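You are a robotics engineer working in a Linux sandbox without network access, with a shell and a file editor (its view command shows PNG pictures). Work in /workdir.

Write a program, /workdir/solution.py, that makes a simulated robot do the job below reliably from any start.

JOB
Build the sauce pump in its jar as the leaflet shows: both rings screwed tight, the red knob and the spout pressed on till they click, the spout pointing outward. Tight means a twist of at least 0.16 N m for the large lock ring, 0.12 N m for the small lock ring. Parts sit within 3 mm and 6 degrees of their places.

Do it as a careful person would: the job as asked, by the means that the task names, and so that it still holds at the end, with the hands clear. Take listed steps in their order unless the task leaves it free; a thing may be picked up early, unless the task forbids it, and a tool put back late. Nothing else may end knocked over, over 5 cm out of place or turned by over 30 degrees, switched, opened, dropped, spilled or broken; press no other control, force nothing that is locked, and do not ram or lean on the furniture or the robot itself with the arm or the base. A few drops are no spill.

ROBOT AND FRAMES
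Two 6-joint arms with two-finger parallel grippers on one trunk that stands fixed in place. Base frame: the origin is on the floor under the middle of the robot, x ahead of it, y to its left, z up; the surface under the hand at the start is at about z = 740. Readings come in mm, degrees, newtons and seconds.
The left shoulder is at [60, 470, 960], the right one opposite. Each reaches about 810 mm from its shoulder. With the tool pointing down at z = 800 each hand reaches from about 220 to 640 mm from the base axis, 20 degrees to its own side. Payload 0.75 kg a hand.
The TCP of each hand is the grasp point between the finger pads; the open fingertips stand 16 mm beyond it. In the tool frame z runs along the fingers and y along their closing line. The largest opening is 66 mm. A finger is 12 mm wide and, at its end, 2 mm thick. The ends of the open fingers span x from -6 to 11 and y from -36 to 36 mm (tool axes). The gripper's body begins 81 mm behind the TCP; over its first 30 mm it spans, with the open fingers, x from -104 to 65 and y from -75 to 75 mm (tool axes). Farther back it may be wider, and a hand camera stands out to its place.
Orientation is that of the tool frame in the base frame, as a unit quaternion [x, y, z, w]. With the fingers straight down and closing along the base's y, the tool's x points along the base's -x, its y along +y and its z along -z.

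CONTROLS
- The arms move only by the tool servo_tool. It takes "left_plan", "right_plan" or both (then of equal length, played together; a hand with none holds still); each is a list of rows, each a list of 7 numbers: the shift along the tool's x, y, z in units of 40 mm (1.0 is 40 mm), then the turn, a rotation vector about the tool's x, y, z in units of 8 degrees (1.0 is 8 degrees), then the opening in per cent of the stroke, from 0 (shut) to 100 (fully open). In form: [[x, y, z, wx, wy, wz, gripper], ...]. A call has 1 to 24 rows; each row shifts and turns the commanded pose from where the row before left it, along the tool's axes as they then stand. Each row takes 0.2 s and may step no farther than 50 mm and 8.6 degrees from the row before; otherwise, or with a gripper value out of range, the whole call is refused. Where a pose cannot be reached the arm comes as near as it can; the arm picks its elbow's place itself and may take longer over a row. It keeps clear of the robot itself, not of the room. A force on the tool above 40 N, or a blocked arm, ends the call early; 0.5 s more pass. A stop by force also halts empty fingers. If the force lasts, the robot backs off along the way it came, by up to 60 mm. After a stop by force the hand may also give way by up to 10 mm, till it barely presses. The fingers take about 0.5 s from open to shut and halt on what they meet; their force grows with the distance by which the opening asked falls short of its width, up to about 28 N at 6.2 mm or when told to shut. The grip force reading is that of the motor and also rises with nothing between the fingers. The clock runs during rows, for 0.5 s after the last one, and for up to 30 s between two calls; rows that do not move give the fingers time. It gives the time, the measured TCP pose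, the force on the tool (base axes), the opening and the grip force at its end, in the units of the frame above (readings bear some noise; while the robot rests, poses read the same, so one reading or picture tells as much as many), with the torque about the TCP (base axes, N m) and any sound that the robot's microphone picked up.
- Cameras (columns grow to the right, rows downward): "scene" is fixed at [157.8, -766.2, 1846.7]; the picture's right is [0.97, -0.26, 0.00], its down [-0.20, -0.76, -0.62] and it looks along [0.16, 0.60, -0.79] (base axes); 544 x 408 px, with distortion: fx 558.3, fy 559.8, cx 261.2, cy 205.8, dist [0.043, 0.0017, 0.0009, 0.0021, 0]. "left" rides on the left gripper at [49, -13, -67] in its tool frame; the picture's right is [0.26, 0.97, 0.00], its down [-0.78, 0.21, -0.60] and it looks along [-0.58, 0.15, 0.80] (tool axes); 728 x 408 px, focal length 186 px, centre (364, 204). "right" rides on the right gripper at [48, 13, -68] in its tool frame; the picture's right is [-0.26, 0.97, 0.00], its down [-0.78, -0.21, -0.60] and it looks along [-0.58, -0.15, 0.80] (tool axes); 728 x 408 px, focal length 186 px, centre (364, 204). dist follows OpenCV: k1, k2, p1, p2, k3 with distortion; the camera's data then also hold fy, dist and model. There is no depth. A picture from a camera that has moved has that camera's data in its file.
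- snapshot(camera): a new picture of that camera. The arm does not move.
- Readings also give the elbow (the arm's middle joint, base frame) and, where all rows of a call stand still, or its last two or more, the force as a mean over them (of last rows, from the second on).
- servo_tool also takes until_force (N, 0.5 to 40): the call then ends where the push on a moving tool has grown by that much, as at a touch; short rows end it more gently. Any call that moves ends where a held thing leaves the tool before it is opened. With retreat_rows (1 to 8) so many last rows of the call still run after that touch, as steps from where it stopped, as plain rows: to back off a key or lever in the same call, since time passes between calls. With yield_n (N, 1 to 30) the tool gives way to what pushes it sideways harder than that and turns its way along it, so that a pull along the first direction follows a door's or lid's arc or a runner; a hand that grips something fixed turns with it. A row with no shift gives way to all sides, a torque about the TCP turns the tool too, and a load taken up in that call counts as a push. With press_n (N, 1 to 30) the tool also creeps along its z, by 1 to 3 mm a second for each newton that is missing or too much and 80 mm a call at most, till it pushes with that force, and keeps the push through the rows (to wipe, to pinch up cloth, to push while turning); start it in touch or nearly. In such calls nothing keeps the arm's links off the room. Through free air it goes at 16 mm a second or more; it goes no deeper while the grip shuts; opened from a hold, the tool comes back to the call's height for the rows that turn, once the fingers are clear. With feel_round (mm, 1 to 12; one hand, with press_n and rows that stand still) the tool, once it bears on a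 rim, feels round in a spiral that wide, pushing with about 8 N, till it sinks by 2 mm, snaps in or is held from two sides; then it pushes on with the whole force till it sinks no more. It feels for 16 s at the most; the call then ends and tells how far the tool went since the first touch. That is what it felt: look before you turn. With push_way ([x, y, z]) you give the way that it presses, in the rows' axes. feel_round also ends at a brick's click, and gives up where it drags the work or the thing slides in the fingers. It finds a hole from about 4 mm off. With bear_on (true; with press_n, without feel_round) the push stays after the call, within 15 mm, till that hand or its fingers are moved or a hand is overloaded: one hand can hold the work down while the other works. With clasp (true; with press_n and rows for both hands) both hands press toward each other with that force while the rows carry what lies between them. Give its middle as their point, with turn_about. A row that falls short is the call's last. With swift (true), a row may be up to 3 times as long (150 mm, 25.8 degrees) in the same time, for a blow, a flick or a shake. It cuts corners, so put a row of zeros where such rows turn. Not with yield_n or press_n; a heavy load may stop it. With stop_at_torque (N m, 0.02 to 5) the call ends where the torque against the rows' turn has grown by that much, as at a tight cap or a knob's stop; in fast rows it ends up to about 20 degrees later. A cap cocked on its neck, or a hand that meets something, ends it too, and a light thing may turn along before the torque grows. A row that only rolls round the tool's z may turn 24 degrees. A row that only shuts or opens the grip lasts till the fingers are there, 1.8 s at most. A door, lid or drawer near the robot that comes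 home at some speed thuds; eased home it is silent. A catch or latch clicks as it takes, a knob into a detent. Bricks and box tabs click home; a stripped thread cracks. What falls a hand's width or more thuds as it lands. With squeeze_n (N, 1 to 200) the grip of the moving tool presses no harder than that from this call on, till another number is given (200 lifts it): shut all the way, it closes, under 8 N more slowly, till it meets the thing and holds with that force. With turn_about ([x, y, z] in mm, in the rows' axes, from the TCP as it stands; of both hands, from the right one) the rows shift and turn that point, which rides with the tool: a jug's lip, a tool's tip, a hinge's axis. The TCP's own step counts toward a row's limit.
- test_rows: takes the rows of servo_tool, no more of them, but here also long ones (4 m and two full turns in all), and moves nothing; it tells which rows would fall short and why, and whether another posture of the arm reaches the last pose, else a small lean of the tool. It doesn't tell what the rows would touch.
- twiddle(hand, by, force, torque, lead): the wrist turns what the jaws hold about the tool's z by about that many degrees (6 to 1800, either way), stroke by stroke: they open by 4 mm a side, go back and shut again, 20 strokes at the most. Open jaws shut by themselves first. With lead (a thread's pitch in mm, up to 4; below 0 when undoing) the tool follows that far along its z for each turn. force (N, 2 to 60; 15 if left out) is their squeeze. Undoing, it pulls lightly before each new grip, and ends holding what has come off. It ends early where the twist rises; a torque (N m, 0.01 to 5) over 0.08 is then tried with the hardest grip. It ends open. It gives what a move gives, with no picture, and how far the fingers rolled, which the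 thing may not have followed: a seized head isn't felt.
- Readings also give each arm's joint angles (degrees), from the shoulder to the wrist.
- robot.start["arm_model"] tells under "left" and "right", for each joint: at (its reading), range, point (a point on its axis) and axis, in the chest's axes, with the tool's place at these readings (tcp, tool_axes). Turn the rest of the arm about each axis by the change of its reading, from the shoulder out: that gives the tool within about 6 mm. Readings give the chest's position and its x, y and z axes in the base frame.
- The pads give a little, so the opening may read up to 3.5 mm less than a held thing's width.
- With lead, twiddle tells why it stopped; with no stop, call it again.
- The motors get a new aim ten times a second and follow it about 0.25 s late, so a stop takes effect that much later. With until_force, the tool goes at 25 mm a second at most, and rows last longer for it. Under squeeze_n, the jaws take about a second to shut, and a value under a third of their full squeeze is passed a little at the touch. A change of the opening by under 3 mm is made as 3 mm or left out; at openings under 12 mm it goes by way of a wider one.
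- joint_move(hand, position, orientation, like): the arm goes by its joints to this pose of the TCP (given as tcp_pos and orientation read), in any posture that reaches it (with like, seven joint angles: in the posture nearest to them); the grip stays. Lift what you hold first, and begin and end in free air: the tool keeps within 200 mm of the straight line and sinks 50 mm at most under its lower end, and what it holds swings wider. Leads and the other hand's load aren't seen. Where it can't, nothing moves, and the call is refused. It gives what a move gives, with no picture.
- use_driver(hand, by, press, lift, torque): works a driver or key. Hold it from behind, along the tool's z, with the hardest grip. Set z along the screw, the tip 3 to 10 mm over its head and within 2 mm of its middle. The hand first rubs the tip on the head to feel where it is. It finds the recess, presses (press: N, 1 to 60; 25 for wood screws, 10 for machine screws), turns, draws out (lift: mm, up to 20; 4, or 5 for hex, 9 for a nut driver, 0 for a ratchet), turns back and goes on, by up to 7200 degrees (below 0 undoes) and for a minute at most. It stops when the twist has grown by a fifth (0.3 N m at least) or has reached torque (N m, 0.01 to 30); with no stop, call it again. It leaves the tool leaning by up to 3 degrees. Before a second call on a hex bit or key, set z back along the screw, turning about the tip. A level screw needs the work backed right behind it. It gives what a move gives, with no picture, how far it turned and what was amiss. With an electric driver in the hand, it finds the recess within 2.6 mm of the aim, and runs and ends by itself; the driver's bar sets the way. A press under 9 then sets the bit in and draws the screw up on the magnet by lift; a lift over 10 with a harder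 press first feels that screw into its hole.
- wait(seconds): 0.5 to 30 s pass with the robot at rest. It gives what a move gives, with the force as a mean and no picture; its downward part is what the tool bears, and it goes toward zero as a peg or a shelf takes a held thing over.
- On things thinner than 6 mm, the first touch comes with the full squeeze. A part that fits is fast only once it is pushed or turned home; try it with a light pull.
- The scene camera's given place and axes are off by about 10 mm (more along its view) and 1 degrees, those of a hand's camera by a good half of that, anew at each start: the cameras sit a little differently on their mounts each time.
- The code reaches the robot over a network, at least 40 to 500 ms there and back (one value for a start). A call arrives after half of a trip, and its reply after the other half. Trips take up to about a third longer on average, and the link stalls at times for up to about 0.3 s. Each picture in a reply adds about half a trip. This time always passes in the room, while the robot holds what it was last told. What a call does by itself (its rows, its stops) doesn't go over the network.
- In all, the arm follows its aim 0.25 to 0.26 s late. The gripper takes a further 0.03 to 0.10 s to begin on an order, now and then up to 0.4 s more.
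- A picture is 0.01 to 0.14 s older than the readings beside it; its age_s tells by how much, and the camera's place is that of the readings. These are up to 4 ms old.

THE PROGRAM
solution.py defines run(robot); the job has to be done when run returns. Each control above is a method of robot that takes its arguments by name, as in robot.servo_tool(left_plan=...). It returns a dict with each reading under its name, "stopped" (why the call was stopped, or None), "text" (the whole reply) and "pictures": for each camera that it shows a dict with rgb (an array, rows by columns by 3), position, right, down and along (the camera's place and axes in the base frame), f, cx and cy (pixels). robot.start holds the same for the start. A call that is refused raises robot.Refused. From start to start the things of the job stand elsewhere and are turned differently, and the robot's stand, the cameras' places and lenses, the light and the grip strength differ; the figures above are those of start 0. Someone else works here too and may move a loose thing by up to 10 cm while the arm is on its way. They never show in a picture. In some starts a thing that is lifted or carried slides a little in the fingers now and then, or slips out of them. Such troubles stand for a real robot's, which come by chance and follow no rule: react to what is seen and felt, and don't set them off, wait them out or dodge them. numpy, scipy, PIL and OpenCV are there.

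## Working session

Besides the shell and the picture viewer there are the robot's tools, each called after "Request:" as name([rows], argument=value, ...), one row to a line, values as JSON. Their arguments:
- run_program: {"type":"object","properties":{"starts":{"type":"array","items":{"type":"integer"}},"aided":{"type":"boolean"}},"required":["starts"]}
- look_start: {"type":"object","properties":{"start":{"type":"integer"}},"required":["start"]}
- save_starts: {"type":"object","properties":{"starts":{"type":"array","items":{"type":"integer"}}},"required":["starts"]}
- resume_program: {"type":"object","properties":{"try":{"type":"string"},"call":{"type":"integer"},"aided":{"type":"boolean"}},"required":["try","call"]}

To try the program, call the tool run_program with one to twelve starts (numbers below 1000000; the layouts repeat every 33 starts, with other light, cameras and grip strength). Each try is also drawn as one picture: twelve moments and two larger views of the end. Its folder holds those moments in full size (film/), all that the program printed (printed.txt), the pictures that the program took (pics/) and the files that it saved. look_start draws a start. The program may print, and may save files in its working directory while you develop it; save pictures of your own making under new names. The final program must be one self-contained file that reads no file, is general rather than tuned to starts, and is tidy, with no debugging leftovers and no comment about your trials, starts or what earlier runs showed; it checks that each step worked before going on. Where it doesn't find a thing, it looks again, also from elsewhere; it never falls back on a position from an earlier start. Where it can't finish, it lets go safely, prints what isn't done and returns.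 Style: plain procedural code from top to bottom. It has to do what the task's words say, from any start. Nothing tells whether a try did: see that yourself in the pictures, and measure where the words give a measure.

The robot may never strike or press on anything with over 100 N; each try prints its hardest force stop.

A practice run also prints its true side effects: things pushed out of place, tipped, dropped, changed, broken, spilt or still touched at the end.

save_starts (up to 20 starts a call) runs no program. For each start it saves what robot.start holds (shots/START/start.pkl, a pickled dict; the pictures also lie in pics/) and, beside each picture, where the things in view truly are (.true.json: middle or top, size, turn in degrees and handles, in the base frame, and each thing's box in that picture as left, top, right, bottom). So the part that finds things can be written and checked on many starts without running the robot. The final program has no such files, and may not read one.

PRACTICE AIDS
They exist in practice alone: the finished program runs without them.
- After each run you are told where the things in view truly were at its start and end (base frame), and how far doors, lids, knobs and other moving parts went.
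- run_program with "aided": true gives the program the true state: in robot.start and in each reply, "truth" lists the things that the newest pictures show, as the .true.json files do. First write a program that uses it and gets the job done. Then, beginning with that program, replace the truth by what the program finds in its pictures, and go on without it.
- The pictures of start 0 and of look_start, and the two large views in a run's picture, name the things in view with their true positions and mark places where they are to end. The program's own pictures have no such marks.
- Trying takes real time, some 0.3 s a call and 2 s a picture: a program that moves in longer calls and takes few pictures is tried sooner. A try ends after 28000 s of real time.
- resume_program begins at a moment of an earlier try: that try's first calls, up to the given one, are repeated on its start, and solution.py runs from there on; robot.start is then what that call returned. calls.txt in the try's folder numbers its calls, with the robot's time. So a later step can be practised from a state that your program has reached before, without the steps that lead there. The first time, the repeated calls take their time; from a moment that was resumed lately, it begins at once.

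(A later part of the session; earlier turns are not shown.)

```bash
cd /workdir; cat src/f_find.py src/g_hand.py
```

```text
# ---------------------------------------------------------------- finding things

MAT, RED, YELLOW, BLUE, DARK, METAL = np.eye(6, dtype=np.float32)
BENCH = (200, 780), (-520, 620)
CELL = 2.0


def ramp(values, zero, one):
    return np.clip((values - zero) / (one - zero), 0, 1)


def colours(view):
    """For each pixel, how much it looks like mat, red, yellow, blue, black and bare metal."""
    if "colours" not in view:
        tone = tones(view)
        green = (tone[..., 1] > 0.06) & (tone[..., 2] > 0.06) & (finger_mask(view) > 0) & (tone[..., 0] > 4.2)
        state["mat tone"] = np.median(tone[green], 0) if green.sum() > 2000 else state["mat tone"]
        bright, over_red, over_blue = (tone - state["mat tone"]).transpose(2, 0, 1)
        red = ramp(over_red, -0.5, -0.7) * ramp(over_blue + 0.5 * over_red, 0.05, -0.15)
        yellow = ramp(over_blue, 0.12, 0.3) * ramp(over_red, -0.1, -0.25) * (1 - red)
        blue = ramp(over_blue, -0.3, -0.45)
        plain = (1 - red) * (1 - yellow) * (1 - blue) * ramp(over_red, -0.5, -0.4)
        grey = np.maximum(ramp(over_red, -0.07, -0.16), ramp(bright, 0.25, 0.45))
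        dark = plain * ramp(bright, -0.25, -0.5) * np.maximum(grey, ramp(bright, -0.6, -0.9))
        metal = plain * grey * ramp(bright, -0.25, 0)
        mat = plain * (1 - grey) * ramp(bright, -0.9, -0.6)
        view["colours"] = (255 * np.dstack([mat, red, yellow, blue, dark, metal])).astype(np.uint8)
    return view["colours"]


def colours_at(view, points):
    """What the view shows at a grid of points, and how much that counts."""
    pixels, rays = project(view, points), view["pose"][:3, 3] - points
    seen = cv2.remap(finger_mask(view), pixels.astype(np.float32), None, cv2.INTER_NEAREST)
    weight = seen * (300 * rays[..., 2].clip(0) / (rays ** 2).sum(-1)) ** 4
    return sample(colours(view), pixels) / np.float32(255), weight.astype(np.float32).clip(0, 2)


def make_scan(views, xs, ys, cell=CELL):
    grid = np.dstack(np.meshgrid(np.arange(*xs, cell), np.arange(*ys, cell), [state["table"]], indexing="ij"))
    return {"views": views, "grid": grid, "layers": {}}


def layer(scan, height):
    """The mean colours that the views show on a level plane; no colour where none sees it."""
    if height not in scan["layers"]:
        total, weights = 0, 1e-3
        for view in scan["views"]:
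            found, weight = colours_at(view, scan["grid"] + height * UP)
            total, weights = total + found * weight[..., None], weights + weight
        scan["layers"][height] = total / weights[..., None]
    return scan["layers"][height]


def beside(line, distance):
    points = along(np.array(line, float), 5)
    return np.vstack([points[:, :3] + side * distance * np.cross(points[:, 3:], [0, 1, 0]) for side in (1, -1)])


# How each part looks: groups of points on and round it, each with the colours expected there.
COLLAR_SIGNS = [(circle(9, 10), YELLOW), (circle(17, 8), 1 - YELLOW), (circle(2, 10), 1 - 0.8 * YELLOW)]
SIGNS = {
    "lid": [(outline(67, 42, 12, 9), DARK), (outline(77, 52, 16, 6), 1 - DARK), (outline(53, 21, 10, 22), DARK)],
    "jar": [(outline(76, 51, 17, 10), DARK), (outline(86, 61, 22, 3), 1 - DARK), (outline(55, 30, 25, 12), DARK + METAL)],
    "body": [(circle(16.4, TUBE_TOP, LARGE_TUBE), METAL), (circle(9, TUBE_TOP, LARGE_TUBE), DARK),
             (circle(10.2, TUBE_TOP, SMALL_TUBE), METAL), (circle(4, TUBE_TOP, SMALL_TUBE), DARK), (outline(48, 17, 11, 14), METAL)],
    "drying block": [(outline(75, 20, 3, 20), BLUE), (outline(88, 33, 8, 14), 1 - BLUE)],
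    "knob": [(circle(17, 17), RED), (circle(6, 21), RED), (circle(26, 14), 1 - RED)],
    "rod": [(circle(11, 10), RED), (circle(19, 7), 1 - RED), (circle(1.5, 115), 0.3 + 0.7 * METAL)],
    "bush": [(circle(13, 10), BLUE), (circle(24, 8), 1 - BLUE)],
    "first collar": COLLAR_SIGNS,
    "second collar": COLLAR_SIGNS,
    "spout": [(beside(SPOUT_BEND[:4], 1), METAL), (beside(SPOUT_BEND[3:], 1), METAL), (beside(SPOUT_BEND, 13), 1 - METAL),
              (beside([(0, 0, 19), (0, 0, 28)], 5), 1 - MAT - 0.7 * METAL), (beside([(0, 0, 2), (0, 0, 12)], 2), METAL)],
    "large ring": [(circle(14, 28), METAL), (circle(20, 28), METAL), (circle(4, 28), DARK + MAT), (circle(29, 28), 1 - METAL)],
    "small ring": [(circle(14.5, 15), METAL), (circle(7, 15), DARK + MAT), (circle(21, 15), 1 - METAL)],
    "spring": [(circle(12, 44), METAL), (circle(9, 30), METAL), (circle(9, 12), METAL), (circle(21, 44), 1 - METAL),
               (circle(24, 6), 1 - METAL)],
    "large ball": [(circle(2, 15), METAL), (circle(6, 14), METAL), (circle(14, 14), 1 - METAL)],
    "small ball": [(circle(2.5, 11), METAL), (circle(9.5, 11), 1 - METAL), (circle(14, 11), 1 - METAL)],
}


def rests(name):
    """The ways in which a part may lie on the bench, about the bench's origin."""
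    if name == "spout":
        lying = [make_pose([0, 0, 16], turn(0, np.radians(tilt))) for tilt in (101, -101)]
        lying += [make_pose([0, 0, 6], turn(0, np.radians(tilt)) @ turn(1, 0.5)) for tilt in (25, 50, -25, -50)]
        return [upright(0, 0, 0, yaw) @ pose for pose in lying for yaw in np.radians(range(0, 360, 6))]
    if "ball" in name:
        return [upright(0, 0, height) for height in (0, 9, 18)]
    yaws = [0] if name in ROUND else range(0, 360 if name == "body" else 180, 4)
    return [upright(0, 0, 0, yaw) for yaw in np.radians(yaws)]


def likeness(scan, name, rest):
    """How well the part's signs match at each cell of the scan."""
    score, (rows, columns) = 1, scan["grid"].shape[:2]
    for points, colour in SIGNS[name]:
        total, points = np.zeros((rows, columns), np.float32), points[:: 1 + len(points) // 24]
        for x, y, z in np.round(apply(rest, points) / [CELL, CELL, 3]).astype(int):
            key = max(z, 0), colour.tobytes()
            if key not in scan:
                found = layer(scan, 3 * key[0])
                scan[key] = np.pad(found @ colour + max(colour[0], 0.2) * (1 - found.sum(2)).clip(0), 70, "edge")
            total += scan[key][70 + x:, 70 + y:][:rows, :columns]
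        score = score * total / len(points)
    return score ** (2 / len(SIGNS[name]))


def candidates(scan, name, count):
    """The best distinct places for a part by its colours, as (score, pose)."""
    poses, best, which = rests(name), 0, 0
    for k, rest in enumerate(poses):
        score = likeness(scan, name, rest)
        best, which = np.maximum(best, score), np.where(score > best, k, which)
    if name in GRIPS and name != "lid":
        best = best * ramp(ndimage.grey_closing(ndimage.uniform_filter(layer(scan, 3) @ MAT, 10), int(130 / CELL)), 0.3, 0.6)
    found, best = [], best / (1 + (scan["grid"][..., 1] / 620) ** 8)
    for _ in range(count):
        cell = np.unravel_index(best.argmax(), best.shape)
        found.append((best[cell], shifted(poses[which[cell]], scan["grid"][cell])))
        best = best * (np.linalg.norm(scan["grid"] - scan["grid"][cell], axis=2) > 20)
    return found


def match(name, pose, views):
    """How well the views show the part's colours at this pose."""
    score = 1
    for points, colour in SIGNS[name]:
        found = [colours_at(view, apply(pose, points)[None]) for view in views]
        score *= (sum((shown @ colour * weight).sum() for shown, weight in found) + 0.007) / (sum(f[1].sum() for f in found) + 0.01)
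    return score ** (2 / len(SIGNS[name]))


def best_views(views, point, count):
    return sorted(views, key=lambda view: -colours_at(view, point[None, None])[1].item())[:count]


def middle_of(name, pose=None):
    return apply(places[name] if pose is None else pose, SHAPES[name]["middle"])


def resting_spread(name, shift):
    """How far a part that lies about may be from where it is thought to be."""
    if name == "spout":
        return [shift, shift, shift] + [shift / 40] * 3
    return [shift, shift, 2.0 if "ball" in name else 1.0, 0, 0, 0 if name in ROUND else shift / 100]


def overlaps(name, pose):
    """Whether the part would lie inside one that is known."""
    core = (apply(pose, skin(name)) + middle_of(name, pose)) / 2
    return any(gap(apply(inverse(place), core), SHAPES[other]["bulk"]) < 0 for other, place in places.items() if other != name)


def locate(name, scan):
    """The likeliest place of a part by its colours and its edges, as (score, pose)."""
    found = [(score, pose) for score, pose in candidates(scan, name, 12) if not overlaps(name, pose)][:6]
    if name == "lid":
        found += [(score, pose @ upright(0, 0, 0, np.pi)) for score, pose in found]
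    best = (0.0, np.eye(4))
    for score, pose in found:
        if score > 0.55 * found[0][0]:
            views = best_views(scan["views"], middle_of(name, pose), 7)
            correction, share, _ = fit_edges(SHAPES[name], [pose] * len(views), views, resting_spread(name, 3), [name], 8)
            DBG.append((name, score, share, pose @ correction))  #dev
            best = max(best, (score * share, pose @ correction), key=lambda item: item[0])
    return best


def find_parts(views):
    """Notes the places of the things that show clearly; returns guesses for the others."""
    scan, guesses = make_scan(views, *BENCH), {}
    for name in SIGNS:
        score, pose = locate(name, scan)
        if score < 0.16:
            guesses[name] = pose
            continue
        places[name] = pose
        for view in views:
            view["things"][name] = pose, SHAPES[name]["solids"]
    return guesses


def find_clutter(views):
    """Maps the mat, and the other things on it as points: space is free where pictures show mat through it."""
    known = [(pose, SHAPES[name]["bulk"]) for name, pose in places.items()]
    views = [{**view, "clear": finger_mask(view) * mask_of(view, known)} for view in views]
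    scan = make_scan(views, (140, 900), (-640, 720), 4)
    grid = scan["grid"]
    labels, _ = ndimage.label(ndimage.binary_opening(layer(scan, 2) @ MAT > 0.6, iterations=2))
    state["mat"] = ConvexHull(grid[labels == np.bincount(labels[labels > 0]).argmax()][:, :2]).equations
    standing, points = mat_margin(grid) > 8, []
    for height in range(3, 270, 12):
        found = [colours_at(view, grid + height * UP) for view in views]
        free = sum(((colour @ MAT > 0.7) - 0.2) * (weight > 0.002) for colour, weight in found)
        if height == 3:
            standing = ndimage.binary_opening(standing & (free < -0.5))
            labels, count = ndimage.label(standing)
            # Thin uprights escape the carving, so each large foot counts as bearing a post.
            feet = [grid[labels == k + 1] for k in range(count)]
            points += [foot.mean(0) + circle(6, z)[::4] for foot in feet if len(foot) > 70 for z in range(0, 160, 10)]
        # Of a tall thing only the foot is sure to be as near as it looks.
        standing &= (free <= 0) & (np.roll(standing, 1, 0) | (height < 90))
        points.append(grid[standing & ~ndimage.binary_erosion(standing)] + height * UP)
    state["clutter"] = np.vstack(points)


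def mat_margin(points):
    """How far inside the mat's edge the points are."""
    return -(points[..., :2] @ state["mat"][:, :2].T + state["mat"][:, 2]).max(-1)
DBG = []  #dev
# ---------------------------------------------------------------- checking by sight

def refit(name, views, spread, search=14):
    """Corrects the place of a part from pictures; returns the share of its edges that were found."""
    correction, share, count = fit_edges(SHAPES[name], [places[name]] * len(views), views, spread, [name], search)
    places[name] = places[name] @ correction
    log('   refit', name, ps(places[name]), 'moved', correction[:3, 3], 'share %.2f n %d' % (share, count))  #dev
    return share


def refit_load(hand, view, search=14):
    """Corrects how the load sits between the fingers."""
    arm, name = arms[hand], arms[hand]["load"]
    frame = inverse(arm["grip"]) @ make_pose(PAD)
    correction, share, count = fit_edges(SHAPES[name], [view["tool"] @ arm["grip"]], [view], [2.5, 0.7, 2, 0.015, 0.05, 0.02],
                                         [name], search, frame)
    c = inverse(frame) @ correction @ frame  #dev
    log('   in hand', name, c[:3, 3], np.degrees(Rotation.from_matrix(c[:3, :3]).as_rotvec()), 'share %.2f n %d' % (share, count))  #dev
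    arm["grip"] = arm["grip"] @ correction
    places[name] = true_pose(hand) @ arm["grip"]
    view["things"][name] = places[name], SHAPES[name]["solids"]


def sighted(hand, name):
    """Looks at a part; returns how far it was from its known place, endless if it is not seen near there."""
    before, views = places[name], [look(hand)]
    share, colour = refit(name, views, resting_spread(name, 4)), match(name, places[name], views)
    log('   sighted', name, 'share %.2f colour %.2f' % (share, colour)); say_truth(name)  #dev
    if share < 0.15 or colour < 0.3 or share * colour < 0.1:
        places[name] = before
        return np.inf
    corners = SHAPES[name]["corners"]
    return np.linalg.norm(apply(places[name], corners) - apply(before, corners), axis=1).max()


def nearest_hand(point):
    return min(HANDS, key=lambda hand: np.linalg.norm(point - arms[hand]["shoulder"]))


def view_from(hand, point, height, heading, lean):
    """Takes a picture from over the point, or from as near to that as there is room."""
    points = obstacles()
    for more in range(0, 130, 20):
        pose = raised(hand, make_pose([*point[:2], state["table"]], pointing(heading, lean)), state["table"] + height + more)
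        if room(hand, pose, STROKE, points) > 25:
            break
    arms[hand]["opening"] = STROKE
    go(hand, pose)
    return look(hand)


def search(name):
    """Finds a part that is not where it was: close by at first, then all over the bench."""
    last = middle_of(name)
    hand = nearest_hand(last)
    outward = unit((last - arms[hand]["shoulder"]) * [1, 1, 0])
    heading = np.degrees(np.arctan2(outward[1], outward[0]))
    TAG[0] = 'search ' + name; log('SEARCH', name, last)  #dev
    make_way(hand)
    views = [view_from(hand, last - back * outward + aside * np.cross(UP, outward), 165, heading + swing, 22)
             for back, aside, swing in ((110, 0, 0), (50, 70, -35), (50, -70, 35), (0, 0, 0))]
    del places[name]
    for view in views:
        del view["things"][name]
    score, pose = locate(name, make_scan(views, last[0] + [-140, 140], last[1] + [-140, 140]))
    log('   found', score, ps(pose)); say_truth(name)  #dev
    if score < 0.17:
        for hand, side in zip(HANDS, (1, -1)):
            make_way(hand)
            views += [view_from(hand, [x, side * y], height, -side * heading, lean) for x, y, height, heading, lean, _ in FIRST_SURVEY]
        score, pose = locate(name, make_scan(views, *BENCH))
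        log('   found', score, ps(pose)); say_truth(name)  #dev
    places[name] = pose
    if score < 0.12:
        raise RuntimeError("the %s is not to be seen" % name)


# ---------------------------------------------------------------- taking and setting down

def reach_for(hand, name, grasp, opening):
    """Brings the open fingers round a part; False if it has moved and the grasp has to be chosen anew."""
    rise = hover_rise(name, places[name], grasp)
    make_way(hand)
    arms[hand]["opening"] = STROKE
    go(hand, shifted(places[name] @ grasp, rise * UP))
    for k in range(4):
        moved = sighted(hand, name)
        if moved == np.inf:
            search(name)
        if moved > 14:
            return False
        if k and moved < 2.5:
            arms[hand]["opening"] = min(opening, STROKE)
            settle(hand, places[name] @ grasp, within=1.2, heights=(rise - 18, 5))
            return True
        move(hand, shifted(places[name] @ grasp, (rise - 8) * UP), stride=12)
    return False


def back_off(hand, height):
    """Draws the open fingers back along themselves, then up."""
    pose = true_pose(hand) @ make_pose([0, 0, -min(height, 45 if lean_of(true_pose(hand)) > 45 else 0)])
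    move(hand, pose, raised(hand, pose, true_pose(hand)[2, 3] + height), stride=15)


def holds(hand):
    arm = arms[hand]
    if not -4.5 < arm["width"] - arm["span"] < 3:
        raise RuntimeError("the %s is not in the fingers" % arm["load"])


def grip(hand, name, grasp, width):
    set_opening(hand, 0, squeeze_n=200)
    held = inverse(true_pose(hand)) @ places[name]
    arms[hand].update(load=name, span=width, grip=shifted(held, [0, -apply(held @ grasp, PAD)[1], 0]))
    log('   width', arms[hand]["width"], state["reply"][hand + "_finger_force"])  #dev
    holds(hand)


def pick(name, way):
    hand = way["hand"]
    TAG[0] = 'pick ' + name; log('PICK', name, hand, 'cost %.1f' % way["cost"], ps(places[name] @ way["grasp"]))  #dev
    if not reach_for(hand, name, way["grasp"], way["width"] + 12):
        return False
    grip(hand, name, way["grasp"], way["width"])
    move(hand, shifted(true_pose(hand), 26 * UP), stride=12)
    holds(hand)
    refit_load(hand, look(hand))
    return True


def tool_for(hand, pose):
    return pose @ inverse(arms[hand]["grip"])


def let_go(hand):
    name, arms[hand]["load"] = arms[hand]["load"], None
    set_opening(hand, arms[hand]["width"] + 11, rows=2)
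    back_off(hand, max(apply(places[name], SHAPES[name]["corners"])[:, 2].max() - true_pose(hand)[2, 3], 0) + 40)


def set_down(hand, goal):
    name = arms[hand]["load"]
    TAG[0] = 'park ' + name; log('PARK', name, ps(goal))  #dev
    go(hand, tool_for(hand, shifted(goal, 24 * UP)))
    holds(hand)
    refit_load(hand, look(hand))
    for height in (13, 5):
        move(hand, tool_for(hand, shifted(goal, height * UP)), stride=10)
    move(hand, tool_for(hand, shifted(goal, -UP)), stride=5, force=-UP)
    log('   set', ps(places[name]), arms[hand]["force"])  #dev
    let_go(hand)
    places[name] = make_pose([*places[name][:2, 3], goal[2, 3]], goal[:3, :3])
    sighted(hand, name)


def shoulder_distances(points):
    return np.array([np.linalg.norm((points - arms[hand]["shoulder"])[..., :2], axis=-1) for hand in HANDS])


def loose_neighbours(name, within):
    others = [other for other in GRIPS if other in places and other != name and other not in built]
    gaps = {other: gap(apply(inverse(places[name]), apply(places[other], skin(other))), SHAPES[name]["bulk"]) for other in others}
    return sorted((other for other in others if gaps[other] < within), key=gaps.get)


def uppermost(name):
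    """The part itself or, if one lies on it, that one."""
    return next((other for other in loose_neighbours(name, 2) if other in ROUND and places[other][2, 3] > places[name][2, 3] + 5), name)


def free_spots(name, keep_out, between):
    """Lists of resting poses for the part on the open mat, the best spot first; if asked, between both hands."""
    spots = make_scan([], (240, 620), (-480, 480), 15)["grid"].reshape(-1, 3)
    rest = min(rests(name), key=lambda pose: np.linalg.norm(pose[2, :3] - places[name][2, :3]) + abs(pose[2, 3] - 16 * (name == "spout")))
    points = np.vstack([obstacles(name), keep_out])
    tall = points[points[:, 2] > state["table"] + 70]
    free, roomy = (cKDTree(cloud[:, :2]).query(spots[:, :2])[0] for cloud in (points, tall))
    free -= np.ptp(apply(rest, SHAPES[name]["corners"])[:, :2], axis=0).min() / 2
    reach = shoulder_distances(spots).max(0) if between else shoulder_distances(spots).min(0)
    cost = 40 / free.clip(1, 60) + 250 / roomy.clip(1, 130) + (reach / 560) ** 8 + (260 / reach) ** 6
    cost += np.linalg.norm(spots - places[name][:3, 3], axis=1) / 250 + 12 / mat_margin(spots).clip(1, 60)
    cost[(free < 13) | (reach > 700) | (mat_margin(spots) < 15)] = np.inf
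    flat = points[points[:, 2] < state["table"] + 140] * [1, 1, 0] + (state["table"] + 8) * UP
    while cost.min() < np.inf:
        spot = spots[cost.argmin()]
        poses = [shifted(pose, spot - middle_of(name, pose) * [1, 1, 0]) for pose in turns_of(rest)]
        poses = [pose for pose in poses if name in ROUND or gap(apply(inverse(pose), flat), SHAPES[name]["bulk"]) > 12]
        poses = [pose for pose in poses if mat_margin(apply(pose, SHAPES[name]["corners"])).min() > 4]
        cost[np.linalg.norm(spots - spot, axis=1) < (45 if poses else 20)] = np.inf
        if poses:
            yield poses


def park(name, keep_out=np.zeros((0, 3)), between=False, onward=None):
    """Moves a part to a free spot, from which it can go on to the goals if any are given; False if there is no way to."""
    for _ in range(4):
        way = None
        for poses in islice(free_spots(name, keep_out, between), 12):
            if onward and name in ROUND:
                poses = poses if plan(name, poses[0], *onward) else []
            elif onward and plan(name, places[name], poses, 4):
                poses = [pose for pose in poses if plan(name, pose, *onward)]
            way = poses and plan(name, places[name], poses, 4)
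            if way:
                break
        if not way:
            return False
        if pick(name, way):
            set_down(way["hand"], way["goal"])
            return True
    return False
```

```bash
cd /workdir; cat src/h_jar.py src/i_build.py
```

```text
# ---------------------------------------------------------------- bringing the jar within reach

# A hand that points straight down works this far from its shoulder.
UPRIGHT_REACH = 548.0


def station_cost(jar):
    """How awkward the building is with the jar here, counted in extra moves of a part; endless if a ring could not be turned."""
    tubes = shoulder_distances(apply(jar, [[SMALL_TUBE, 0, 0], [-SMALL_TUBE, 0, 0]])).min(0).max()
    if tubes > UPRIGHT_REACH or mat_margin(apply(jar, SHAPES["jar"]["lines"][0])).min() < -6:
        return np.inf
    taking = 0.4 * (shoulder_distances(np.array([places[name][:3, 3] for name in GRIPS if name in places])) / 660) ** 14
    putting = 0.4 * (shoulder_distances(jar[:3, 3])[:, None] / 610) ** 14
    return (tubes / 545) ** 16 + np.minimum((taking + putting).min(0), 1.3 + taking.min(0) + putting.min()).sum()


def track_of(shift):
    """The space that the jar's base sweeps, in the jar's frame."""
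    base = SHAPES["jar"]["lines"][0][:, :2]
    corners = np.vstack([base, base + (shift @ places["jar"][:3, :3])[:2]])
    corners = corners[ConvexHull(corners).vertices]
    return solid(*(np.column_stack([corners, np.full(len(corners), z)]) for z in (-50.0, 300.0)))


def in_the_way(shift, clouds):
    """The things, given as flat clouds of points in the jar's frame, that the jar would come too near to on its way."""
    track, start, names = [track_of(shift)], [track_of(0 * UP)], []
    for name, cloud in clouds.items():
        passed = gap(cloud, track) < min(gap(cloud, start) - 1, 15)
        if passed or name in GRIPS and gap(cloud - shift @ places["jar"][:3, :3], start) < 22:
            names.append(name)
    return names


def pinch_for(shift):
    """A hand and a grasp on the jar's rim, from which the pull runs through the jar's middle."""
    jar, best = places["jar"], (np.inf, None, None)
    way, points = unit(shift @ jar[:3, :3])[:2], obstacles("jar")
    for axis, half, flat in ((0, 68.5, 22), (1, 43.5, 46)):
        aside = way[1 - axis] * half / max(abs(way[axis]), 1e-3)
        point = np.r_[np.roll([np.sign(way[axis]) * half, np.clip(aside, -flat, flat)], axis), 94]
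        for hand in HANDS if abs(aside) < flat + 22 else []:
            for heading in (90 - 90 * axis, 270 - 90 * axis):
                for lean in LEANS:
                    grasp = grasp_at(point, pointing(heading, lean))
                    cost = sum(pose_cost(hand, shifted(jar, share * shift) @ grasp, rise, 34, points) for share, rise in ((0, 46), (1, 40)))
                    best = min(best, (cost + (lean / 32) ** 2 + max(abs(aside) - flat, 0) / 6, hand, grasp), key=lambda found: found[0])
    return best


def choose_station(movable, slid):
    """Where to slide the jar: the shift, the parts to be moved first, the hand and its grasp; None if it can stay."""
    jar, options = places["jar"], []
    clouds = {"clutter": state["clutter"], **{name: apply(pose, skin(name)[::3]) for name, pose in places.items() if name != "jar"}}
    clouds = {name: apply(inverse(jar), cloud) * [1, 1, 0] for name, cloud in clouds.items()}
    for spot in make_scan([], (270, 520), (-300, 300), 12)["grid"].reshape(-1, 3):
        shift = (spot - jar[:3, 3]) * [1, 1, 0]
        cost = max(station_cost(shifted(jar, shift + miss * unit(shift))) for miss in (-8, 12))
        if cost < np.inf:
            names = in_the_way(shift, clouds)
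            if set(names) <= movable:
                options.append((cost + len(names) + np.linalg.norm(shift) / 200 + 1 + 3 * slid, shift, names))
    for cost, shift, names in sorted(options, key=lambda option: option[0]):
        if cost > station_cost(jar):
            break
        cost, hand, grasp = pinch_for(shift)
        if cost < np.inf:
            return shift, names, hand, grasp
    if station_cost(jar) == np.inf:
        raise RuntimeError("there is no way to bring the jar within reach")
    return None


def slide_jar(hand, grasp, shift):
    """The jar is too heavy to carry: the hand takes part of its weight and draws it along."""
    TAG[0] = 'slide'; log('SLIDE', hand, shift, ps(places["jar"] @ grasp))  #dev
    if not reach_for(hand, "jar", grasp, 30):
        return False
    if set_opening(hand, 0, squeeze_n=200) < 8:
        start, force = true_pose(hand), 9 * UP + 5 * unit(shift)
        for share in np.r_[np.linspace(0, 1, int(np.linalg.norm(shift) / 22) + 2), 1]:
            stopped = move(hand, shifted(start, share * shift), stride=8, force=force)
            miss = start[:3, 3] + share * shift - true_pose(hand)[:3, 3]
            log('   slid %.2f' % share, miss, 'force', force, 'read', arms[hand]["force"], arms[hand]["width"]); look(hand); say_truth('jar')  #dev
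            force = force + 0.15 * miss * [1, 1, 0]
            if stopped or np.linalg.norm(miss) > 50 or not 0.8 < arms[hand]["width"] < 10:
                break
        move(hand, make_pose([*true_pose(hand)[:2, 3], start[2, 3]], start[:3, :3]), stride=8, force=0 * UP)
        places["jar"] = shifted(places["jar"], (true_pose(hand) - start)[:3, 3] * [1, 1, 0])
    set_opening(hand, 26, rows=2)
    back_off(hand, 50)
    search("jar")
    return True


def place_jar():
    """Clears the way for the jar and slides it to where the hands can work on it."""
    movable, slid = set(GRIPS), False
    for _ in range(16):
        station = choose_station(movable, slid)
        if station is None:
            return
        shift, names, hand, grasp = station
        log('STATION', places["jar"][:3, 3] + shift, names, hand)  #dev
        track = np.vstack([apply(shifted(places["jar"], share * shift), skin("jar")) for share in (0.25, 0.5, 0.75, 1)])
        if not names:
            slid |= slide_jar(hand, grasp, shift)
            continue
        name = uppermost(max(names, key=lambda name: np.ptp(SHAPES[name]["corners"], axis=0).max()))
        if not park(name, track):
            movable.discard(name)
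    raise RuntimeError("the jar is not within reach")
# ---------------------------------------------------------------- building

BODY_IN_JAR, ROD_TOP = 16.0, 197.5
# The steps of the leaflet. For each part, on the pump body: its tube, the heights at which it has to find
# its way in, the height at which it is let go and the height at which it ends.
STEPS = {
    "body": (0, [96], 0, 0),
    "large ball": (LARGE_TUBE, [TUBE_TOP], 131, 14),
    "small ball": (SMALL_TUBE, [TUBE_TOP], 131.5, 14),
    "spring": (LARGE_TUBE, [TUBE_TOP], 112, 37.5),
    "rod": (LARGE_TUBE, [TUBE_TOP], 84, 82.5),
    "lid": (0, [ROD_TOP, TUBE_TOP - 5], 98, 90),
    "bush": (LARGE_TUBE, [ROD_TOP, TUBE_TOP], 124.7, 124.7),
    "large ring": (LARGE_TUBE, [ROD_TOP, 136], 119, 112),
    "small ring": (SMALL_TUBE, [TUBE_TOP], 119, 112),
    "first collar": (LARGE_TUBE, [ROD_TOP], 148.5, 147.5),
    "second collar": (LARGE_TUBE, [ROD_TOP], 158.8, 157.8),
    "spout": (SMALL_TUBE, [TUBE_TOP], 122, 116),
    "knob": (LARGE_TUBE, [ROD_TOP], 190, 186),
}
TIGHT = {"large ring": 0.16, "small ring": 0.12}
ON_ROD = ("bush", "first collar", "second collar", "knob")


def pump_frame():
    return places["body"] if "body" in built else places["jar"] @ upright(0, 0, BODY_IN_JAR)


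def station_of(name, height, yaw=0.0):
    """The pose of a part on its way in; over the rod it follows the rod's top, which has some play."""
    pose = pump_frame() @ upright(STEPS[name][0], 0, height, yaw)
    if name in ON_ROD and height > ROD_TOP - 25:
        pose[:2, 3] = apply(places["rod"], [0, 0, 115])[:2]
    return pose


def height_of(name):
    return places[name][2, 3] - pump_frame()[2, 3]


def pump_shape():
    """The firm parts of what is built as one shape in the pump's frame, and their names."""
    names = [name for name in built if name in ("body", "lid", "bush", *TIGHT)] or ["jar"]
    joined = {"solids": [], "sides": [], "lines": []}
    for name in names:
        pose = inverse(pump_frame()) @ places[name]
        joined["lines"] += [apply(pose, line) for line in SHAPES[name]["lines"]]
        for key in ("solids", "sides"):
            joined[key] += [solid(*(apply(pose, ring) for ring in piece["rings"])) for piece in SHAPES[name][key]]
    return make_shape(**joined), names


def refit_pump(views, shift):
    """Corrects the place of the jar and of all that is in it; returns the share of edges that were found."""
    frame, (shape, names) = pump_frame(), pump_shape()
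    correction, share, count = fit_edges(shape, [frame] * len(views), views, [shift, shift, shift / 3, 0, 0, shift / 150], names,
                                         14 if shift > 1 else 0)
    for name in ["jar", *built]:
        places[name] = frame @ correction @ inverse(frame) @ places[name]
        for view in views:
            view["things"][name] = places[name], SHAPES[name]["solids"]
    log('   pump', ps(pump_frame()), 'moved', correction[:3, 3], 'share %.2f n %d' % (share, count))  #dev
    return share


def viewpoint(hand, pose):
    """A pose near the given one from which the camera sees the pump past the load."""
    arm, found = arms[hand], [(0, pose)]
    side, points, (shape, names) = unit(pose[:3, 1] * [1, 1, 0]), obstacles(), pump_shape()
    for ahead, aside in ((20, 0), (35, 0), (15, 45), (15, -45), (0, 90), (0, -90)):
        tool = shifted(pose, ahead * np.cross(side, UP) + aside * side + 6 * UP)
        if reach_margin(hand, tool) > 1 and room(hand, tool, arm["width"], points) > 5:
            things = {name: (tool @ arm["grip"] if name == arm["load"] else place, SHAPES[name]["solids"]) for name, place in places.items()}
            view = {**state["view"], "tool": tool, "pose": tool @ arm["mount"], "width": arm["width"], "things": things}
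            found.append((len(visible_edges(shape, pump_frame(), view, names)) / (1 + abs(aside) / 70 + ahead / 200), tool))
    return max(found, key=lambda item: item[0])[1]


def feel_in(hand):
    """Lets the hand feel round for the opening under its load."""
    way = true_pose(hand)[:3, :3].T @ -UP
    take_readings(state["robot"].servo_tool(**{hand + "_plan": [[0.0] * 7] * 4}, press_n=7, feel_round=4, push_way=way.tolist()))
    arms[hand]["command"] = commands_along(hand, [true_pose(hand)], 40, -7 * UP)[-1]


def insert(hand, name, yaw):
    """Brings the held part over its place and lowers it, past each edge on its way, to where it is let go."""
    _, gates, release, _ = STEPS[name]
    TAG[0] = 'put ' + name  #dev
    go(hand, viewpoint(hand, tool_for(hand, station_of(name, gates[0] + HOVER, yaw))))
    views = []
    for shift in (3, 1):
        holds(hand)
        views.append(look(hand))
        refit_load(hand, views[-1])
        if shift > 1 or name not in ("body", "lid"):
            refit_pump(views, shift)
        if name in ON_ROD:
            refit("rod", views, [0.6, 0.6, 0.5, 0.02, 0.02, 0] if name == "bush" else [0.6, 0.6, 0.5, 0.006, 0.006, 0], 8)
        move(hand, tool_for(hand, station_of(name, gates[0] + 11 + 2 * shift, yaw)), stride=15)
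    for gate in gates:
        tip = arms[hand]["grip"][:3, 3]
        settle(hand, tool_for(hand, station_of(name, gate + 5, yaw)), tip, 0.6, (4,) if gate == gates[0] else (14, 5))
        say_truth(name, 'body', 'rod'); log('   over gate', gate, ps(places[name]))  #dev
        move(hand, aim_at(hand, tool_for(hand, station_of(name, max(gate - 10, release), yaw)), tip), stride=7, force=0 * UP)
        log('   past gate', height_of(name), arms[hand]["force"]); look(hand); say_truth(name)  #dev
        if gate - release > 6 and height_of(name) > gate - 3.5:
            feel_in(hand)
            log('   felt', height_of(name), arms[hand]["force"]); look(hand); say_truth(name)  #dev
            if height_of(name) > gate - 3:
                raise RuntimeError("the %s does not go in" % name)
    holds(hand)
    move(hand, aim_at(hand, tool_for(hand, station_of(name, release, yaw)), tip), stride=9, force=-UP)
    if height_of(name) > release + 3:
        press(hand, 4)
    log('   down', height_of(name), arms[hand]["force"]); look(hand); say_truth(name)  #dev


def press(hand, force):
    """Pushes straight down from where the hand is; True if something clicks."""
    move(hand, true_pose(hand), force=-force * UP)
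    return bool(state["reply"].get("heard"))


def press_home(hand):
    """Pushes the held part down, harder and harder, till it clicks."""
    start = true_pose(hand)
    for force in (6, 12, 16, 20, 23, 26, 29, 0):
        stopped = move(hand, shifted(start, (true_pose(hand) - start)[2, 3] * UP), force=-force * UP)
        heard = state["reply"].get("heard")
        log('   pushed', force, stopped, heard, height_of(arms[hand]["load"]), arms[hand]["force"])  #dev
        if heard or stopped:
            move(hand, shifted(start, (true_pose(hand) - start)[2, 3] * UP), force=0 * UP)
            break
    return "snap" in str(heard) or "click" in str(heard)


def seat_error(hand, name):
    """Looks at a part that has been let go in its place; returns how far it stands above where it should end."""
    views = [look(hand)]
    pose = true_pose(hand)
    move(hand, raised(hand, shifted(pose, 45 * unit(np.cross(pose[:3, 1], UP))), pose[2, 3] + 10))
    views.append(look(hand))
    if name == "body":
        refit_pump(views, 2)
        share = refit(name, views, [2, 2, 3, 0.02, 0.02, 0.03])
    else:
        refit_pump(views, 2)
        share = refit(name, views, [0.7, 0.7, 4, 0.015, 0.015, 0 if name in ROUND else 0.01 if name == "lid" else 0.06])
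    log('   SEAT', name, '%.1f' % (height_of(name) - STEPS[name][3]), 'tilt %.1f' % tilt_of(places[name])); say_truth(name, 'jar', 'body')  #dev
    return height_of(name) - STEPS[name][3] if share > 0.15 else np.inf


def free_arc(hand, name, point, opening):
    """The hand upright over the point at the start of its widest free turn, and that turn in degrees."""
    points, start = obstacles(name, "body"), make_pose(point, pointing(0))
    start = start @ upright(0, 0, 0, np.radians(-160) - readings_for(hand, start)[5])
    best, run = (start, 0), 0
    for angle in range(0, 321, 10):
        pose = start @ upright(0, 0, 0, np.radians(angle))
        run = run + 10 if reach_margin(hand, shifted(pose, 30 * UP)) > 0 and room(hand, pose, opening, points) > -3 else 0
        best = max(best, (pose @ upright(0, 0, 0, np.radians(10 - run)), run - 10), key=lambda found: found[1])
    return best


def screw(name):
    """Turns a ring down stroke by stroke until it takes well over the twist that counts as tight."""
    opening, height = GRIPS[name][1] + 10, {"large ring": 142, "small ring": 133}[name]
    hand = nearest_hand(places[name][:3, 3])
    start, arc = free_arc(hand, name, station_of(name, height)[:3, 3], opening)
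    TAG[0] = 'screw ' + name; log('SCREW', name, hand, arc)  #dev
    if arc < 60:
        raise RuntimeError("there is no room to turn the %s" % name)
    make_way(hand)
    arms[hand]["opening"] = opening
    go(hand, raised(hand, start, start[2, 3] + (85 if name == "large ring" else 40)))
    move(hand, shifted(start, 35 * UP), stride=15)
    refit_pump([look(hand)], 2)
    start[:3, 3] = station_of(name, height)[:3, 3]
    turned, stopped = 0, None
    while not stopped and turned < 1700:
        settle(hand, start, 0 * UP, 1.0, () if turned else (20, 6))
        set_opening(hand, 0, squeeze_n=20)
        before, rest = arms[hand]["joints"][5], state["reply"][hand + "_moment"][2]
        stopped = roll(hand, arc, 16, stop_at_torque=1.4 * TIGHT[name])
        turned += np.degrees(arms[hand]["joints"][5] - before)
        log('   stroke', turned, stopped, 'moment', rest, state["reply"][hand + "_moment"], arms[hand]["force"], arms[hand]["width"]); say_truth(name, 'jar')  #dev
        if stopped:  #dev
            for k in range(4): roll(hand, 2, 1); log('   more', np.degrees(arms[hand]["joints"][5] - before), state["reply"][hand + "_moment"])  #dev
        set_opening(hand, opening)
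        roll(hand, -np.degrees(arms[hand]["joints"][5] - before), 23)
    back_off(hand, 85 if name == "large ring" else 45)
    if not stopped:
        raise RuntimeError("the %s does not get tight" % name)
    return hand


def press_spout():
    """Takes the loose spout from above, turns it outward and presses it home."""
    goal, points, ways = station_of("spout", height_of("spout")), obstacles("spout"), []
    for hand in HANDS:
        for heading, lean in [(heading, lean) for heading in (0, 180) for lean in (0, 12, -12, 24, -24)]:
            grasp = grasp_at([0, 0, 26], pointing(heading, lean))
            cost = sum(pose_cost(hand, pose @ grasp, 60, 37, points) for pose in (places["spout"], goal))
            ways.append((cost + abs(lean) / 5, hand, grasp))
    cost, hand, grasp = min(ways, key=lambda way: way[0])
    TAG[0] = 'press spout'; log('PRESS SPOUT', hand, cost, ps(goal @ grasp))  #dev
    if cost == np.inf:
        raise RuntimeError("the spout cannot be taken from above")
    make_way(hand)
    arms[hand]["opening"] = 50
    go(hand, shifted(places["spout"] @ grasp, 62 * UP))
    views = [look(hand)]
    refit_pump(views, 2)
    refit("spout", views, [1, 1, 1.5, 0.03, 0.03, 0.06])
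    settle(hand, places["spout"] @ grasp, within=0.8, heights=(40, 20, 5))
    grip(hand, "spout", grasp, 23)
    refit_load(hand, look(hand))
    move(hand, tool_for(hand, station_of("spout", height_of("spout"))), stride=8, force=-2 * UP)
    clicked = press_home(hand)
    let_go(hand)
    return hand, clicked


def take(name):
    """Picks a part up so that it can go to its place, by way of a free spot if need be; returns the hand and its yaw there."""
    _, gates, release, _ = STEPS[name]
    angles = ANY if name in ROUND else {"body": (0, 180), "lid": (0,), "spout": range(-75, 76, 15)}[name]
    for _ in range(5):
        onward = turns_of(station_of(name, release), angles), gates[0] - release
        way = plan(name, places[name], *onward)
        if way and pick(name, way):
            return way["hand"], yaw_of(way["goal"]) - yaw_of(pump_frame())
        if not way: log('RELAY', name)  #dev
        if not (way or any(park(name, between=between, onward=onward) for between in (False, True)[::1 if name not in ROUND else -1])
                or any(map(park, loose_neighbours(name, 35)))):
            break
    raise RuntimeError("the %s cannot be picked up" % name)


def install(name):
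    hand, yaw = take(name)
    insert(hand, name, yaw)
    clicked = name != "knob" or press_home(hand)
    let_go(hand)
    places[name] = station_of(name, STEPS[name][3] + 6 * (name in ("spout", *TIGHT)), yaw)
    if name in TIGHT:
        seat_error(hand, name)
        checkpoint('loose ' + name)  #dev
        hand = screw(name)
        places[name] = station_of(name, STEPS[name][3])
    if name == "spout":
        checkpoint('loose ' + name)  #dev
        hand, clicked = press_spout()
    if name not in ("large ball", "small ball", "spring"):
        error = seat_error(hand, name)
        if name == "body":
            places[name] = upright(*places[name][:3, 3], yaw_of(places[name]))
        elif name != "rod":
            places[name] = station_of(name, STEPS[name][3])
    built.append(name)
    checkpoint(name)  #dev


def look_round(robot):
    start_arms(robot)
    views = [view_of(hand, robot.start["pictures"][hand]) for hand in HANDS] + survey(FIRST_SURVEY)
    calibrate(views)
    views += survey(SECOND_SURVEY)
    find_parts(views)
    state["table"] = np.median([places[name][2, 3] for name in ROUND])
    find_clutter(views)
```

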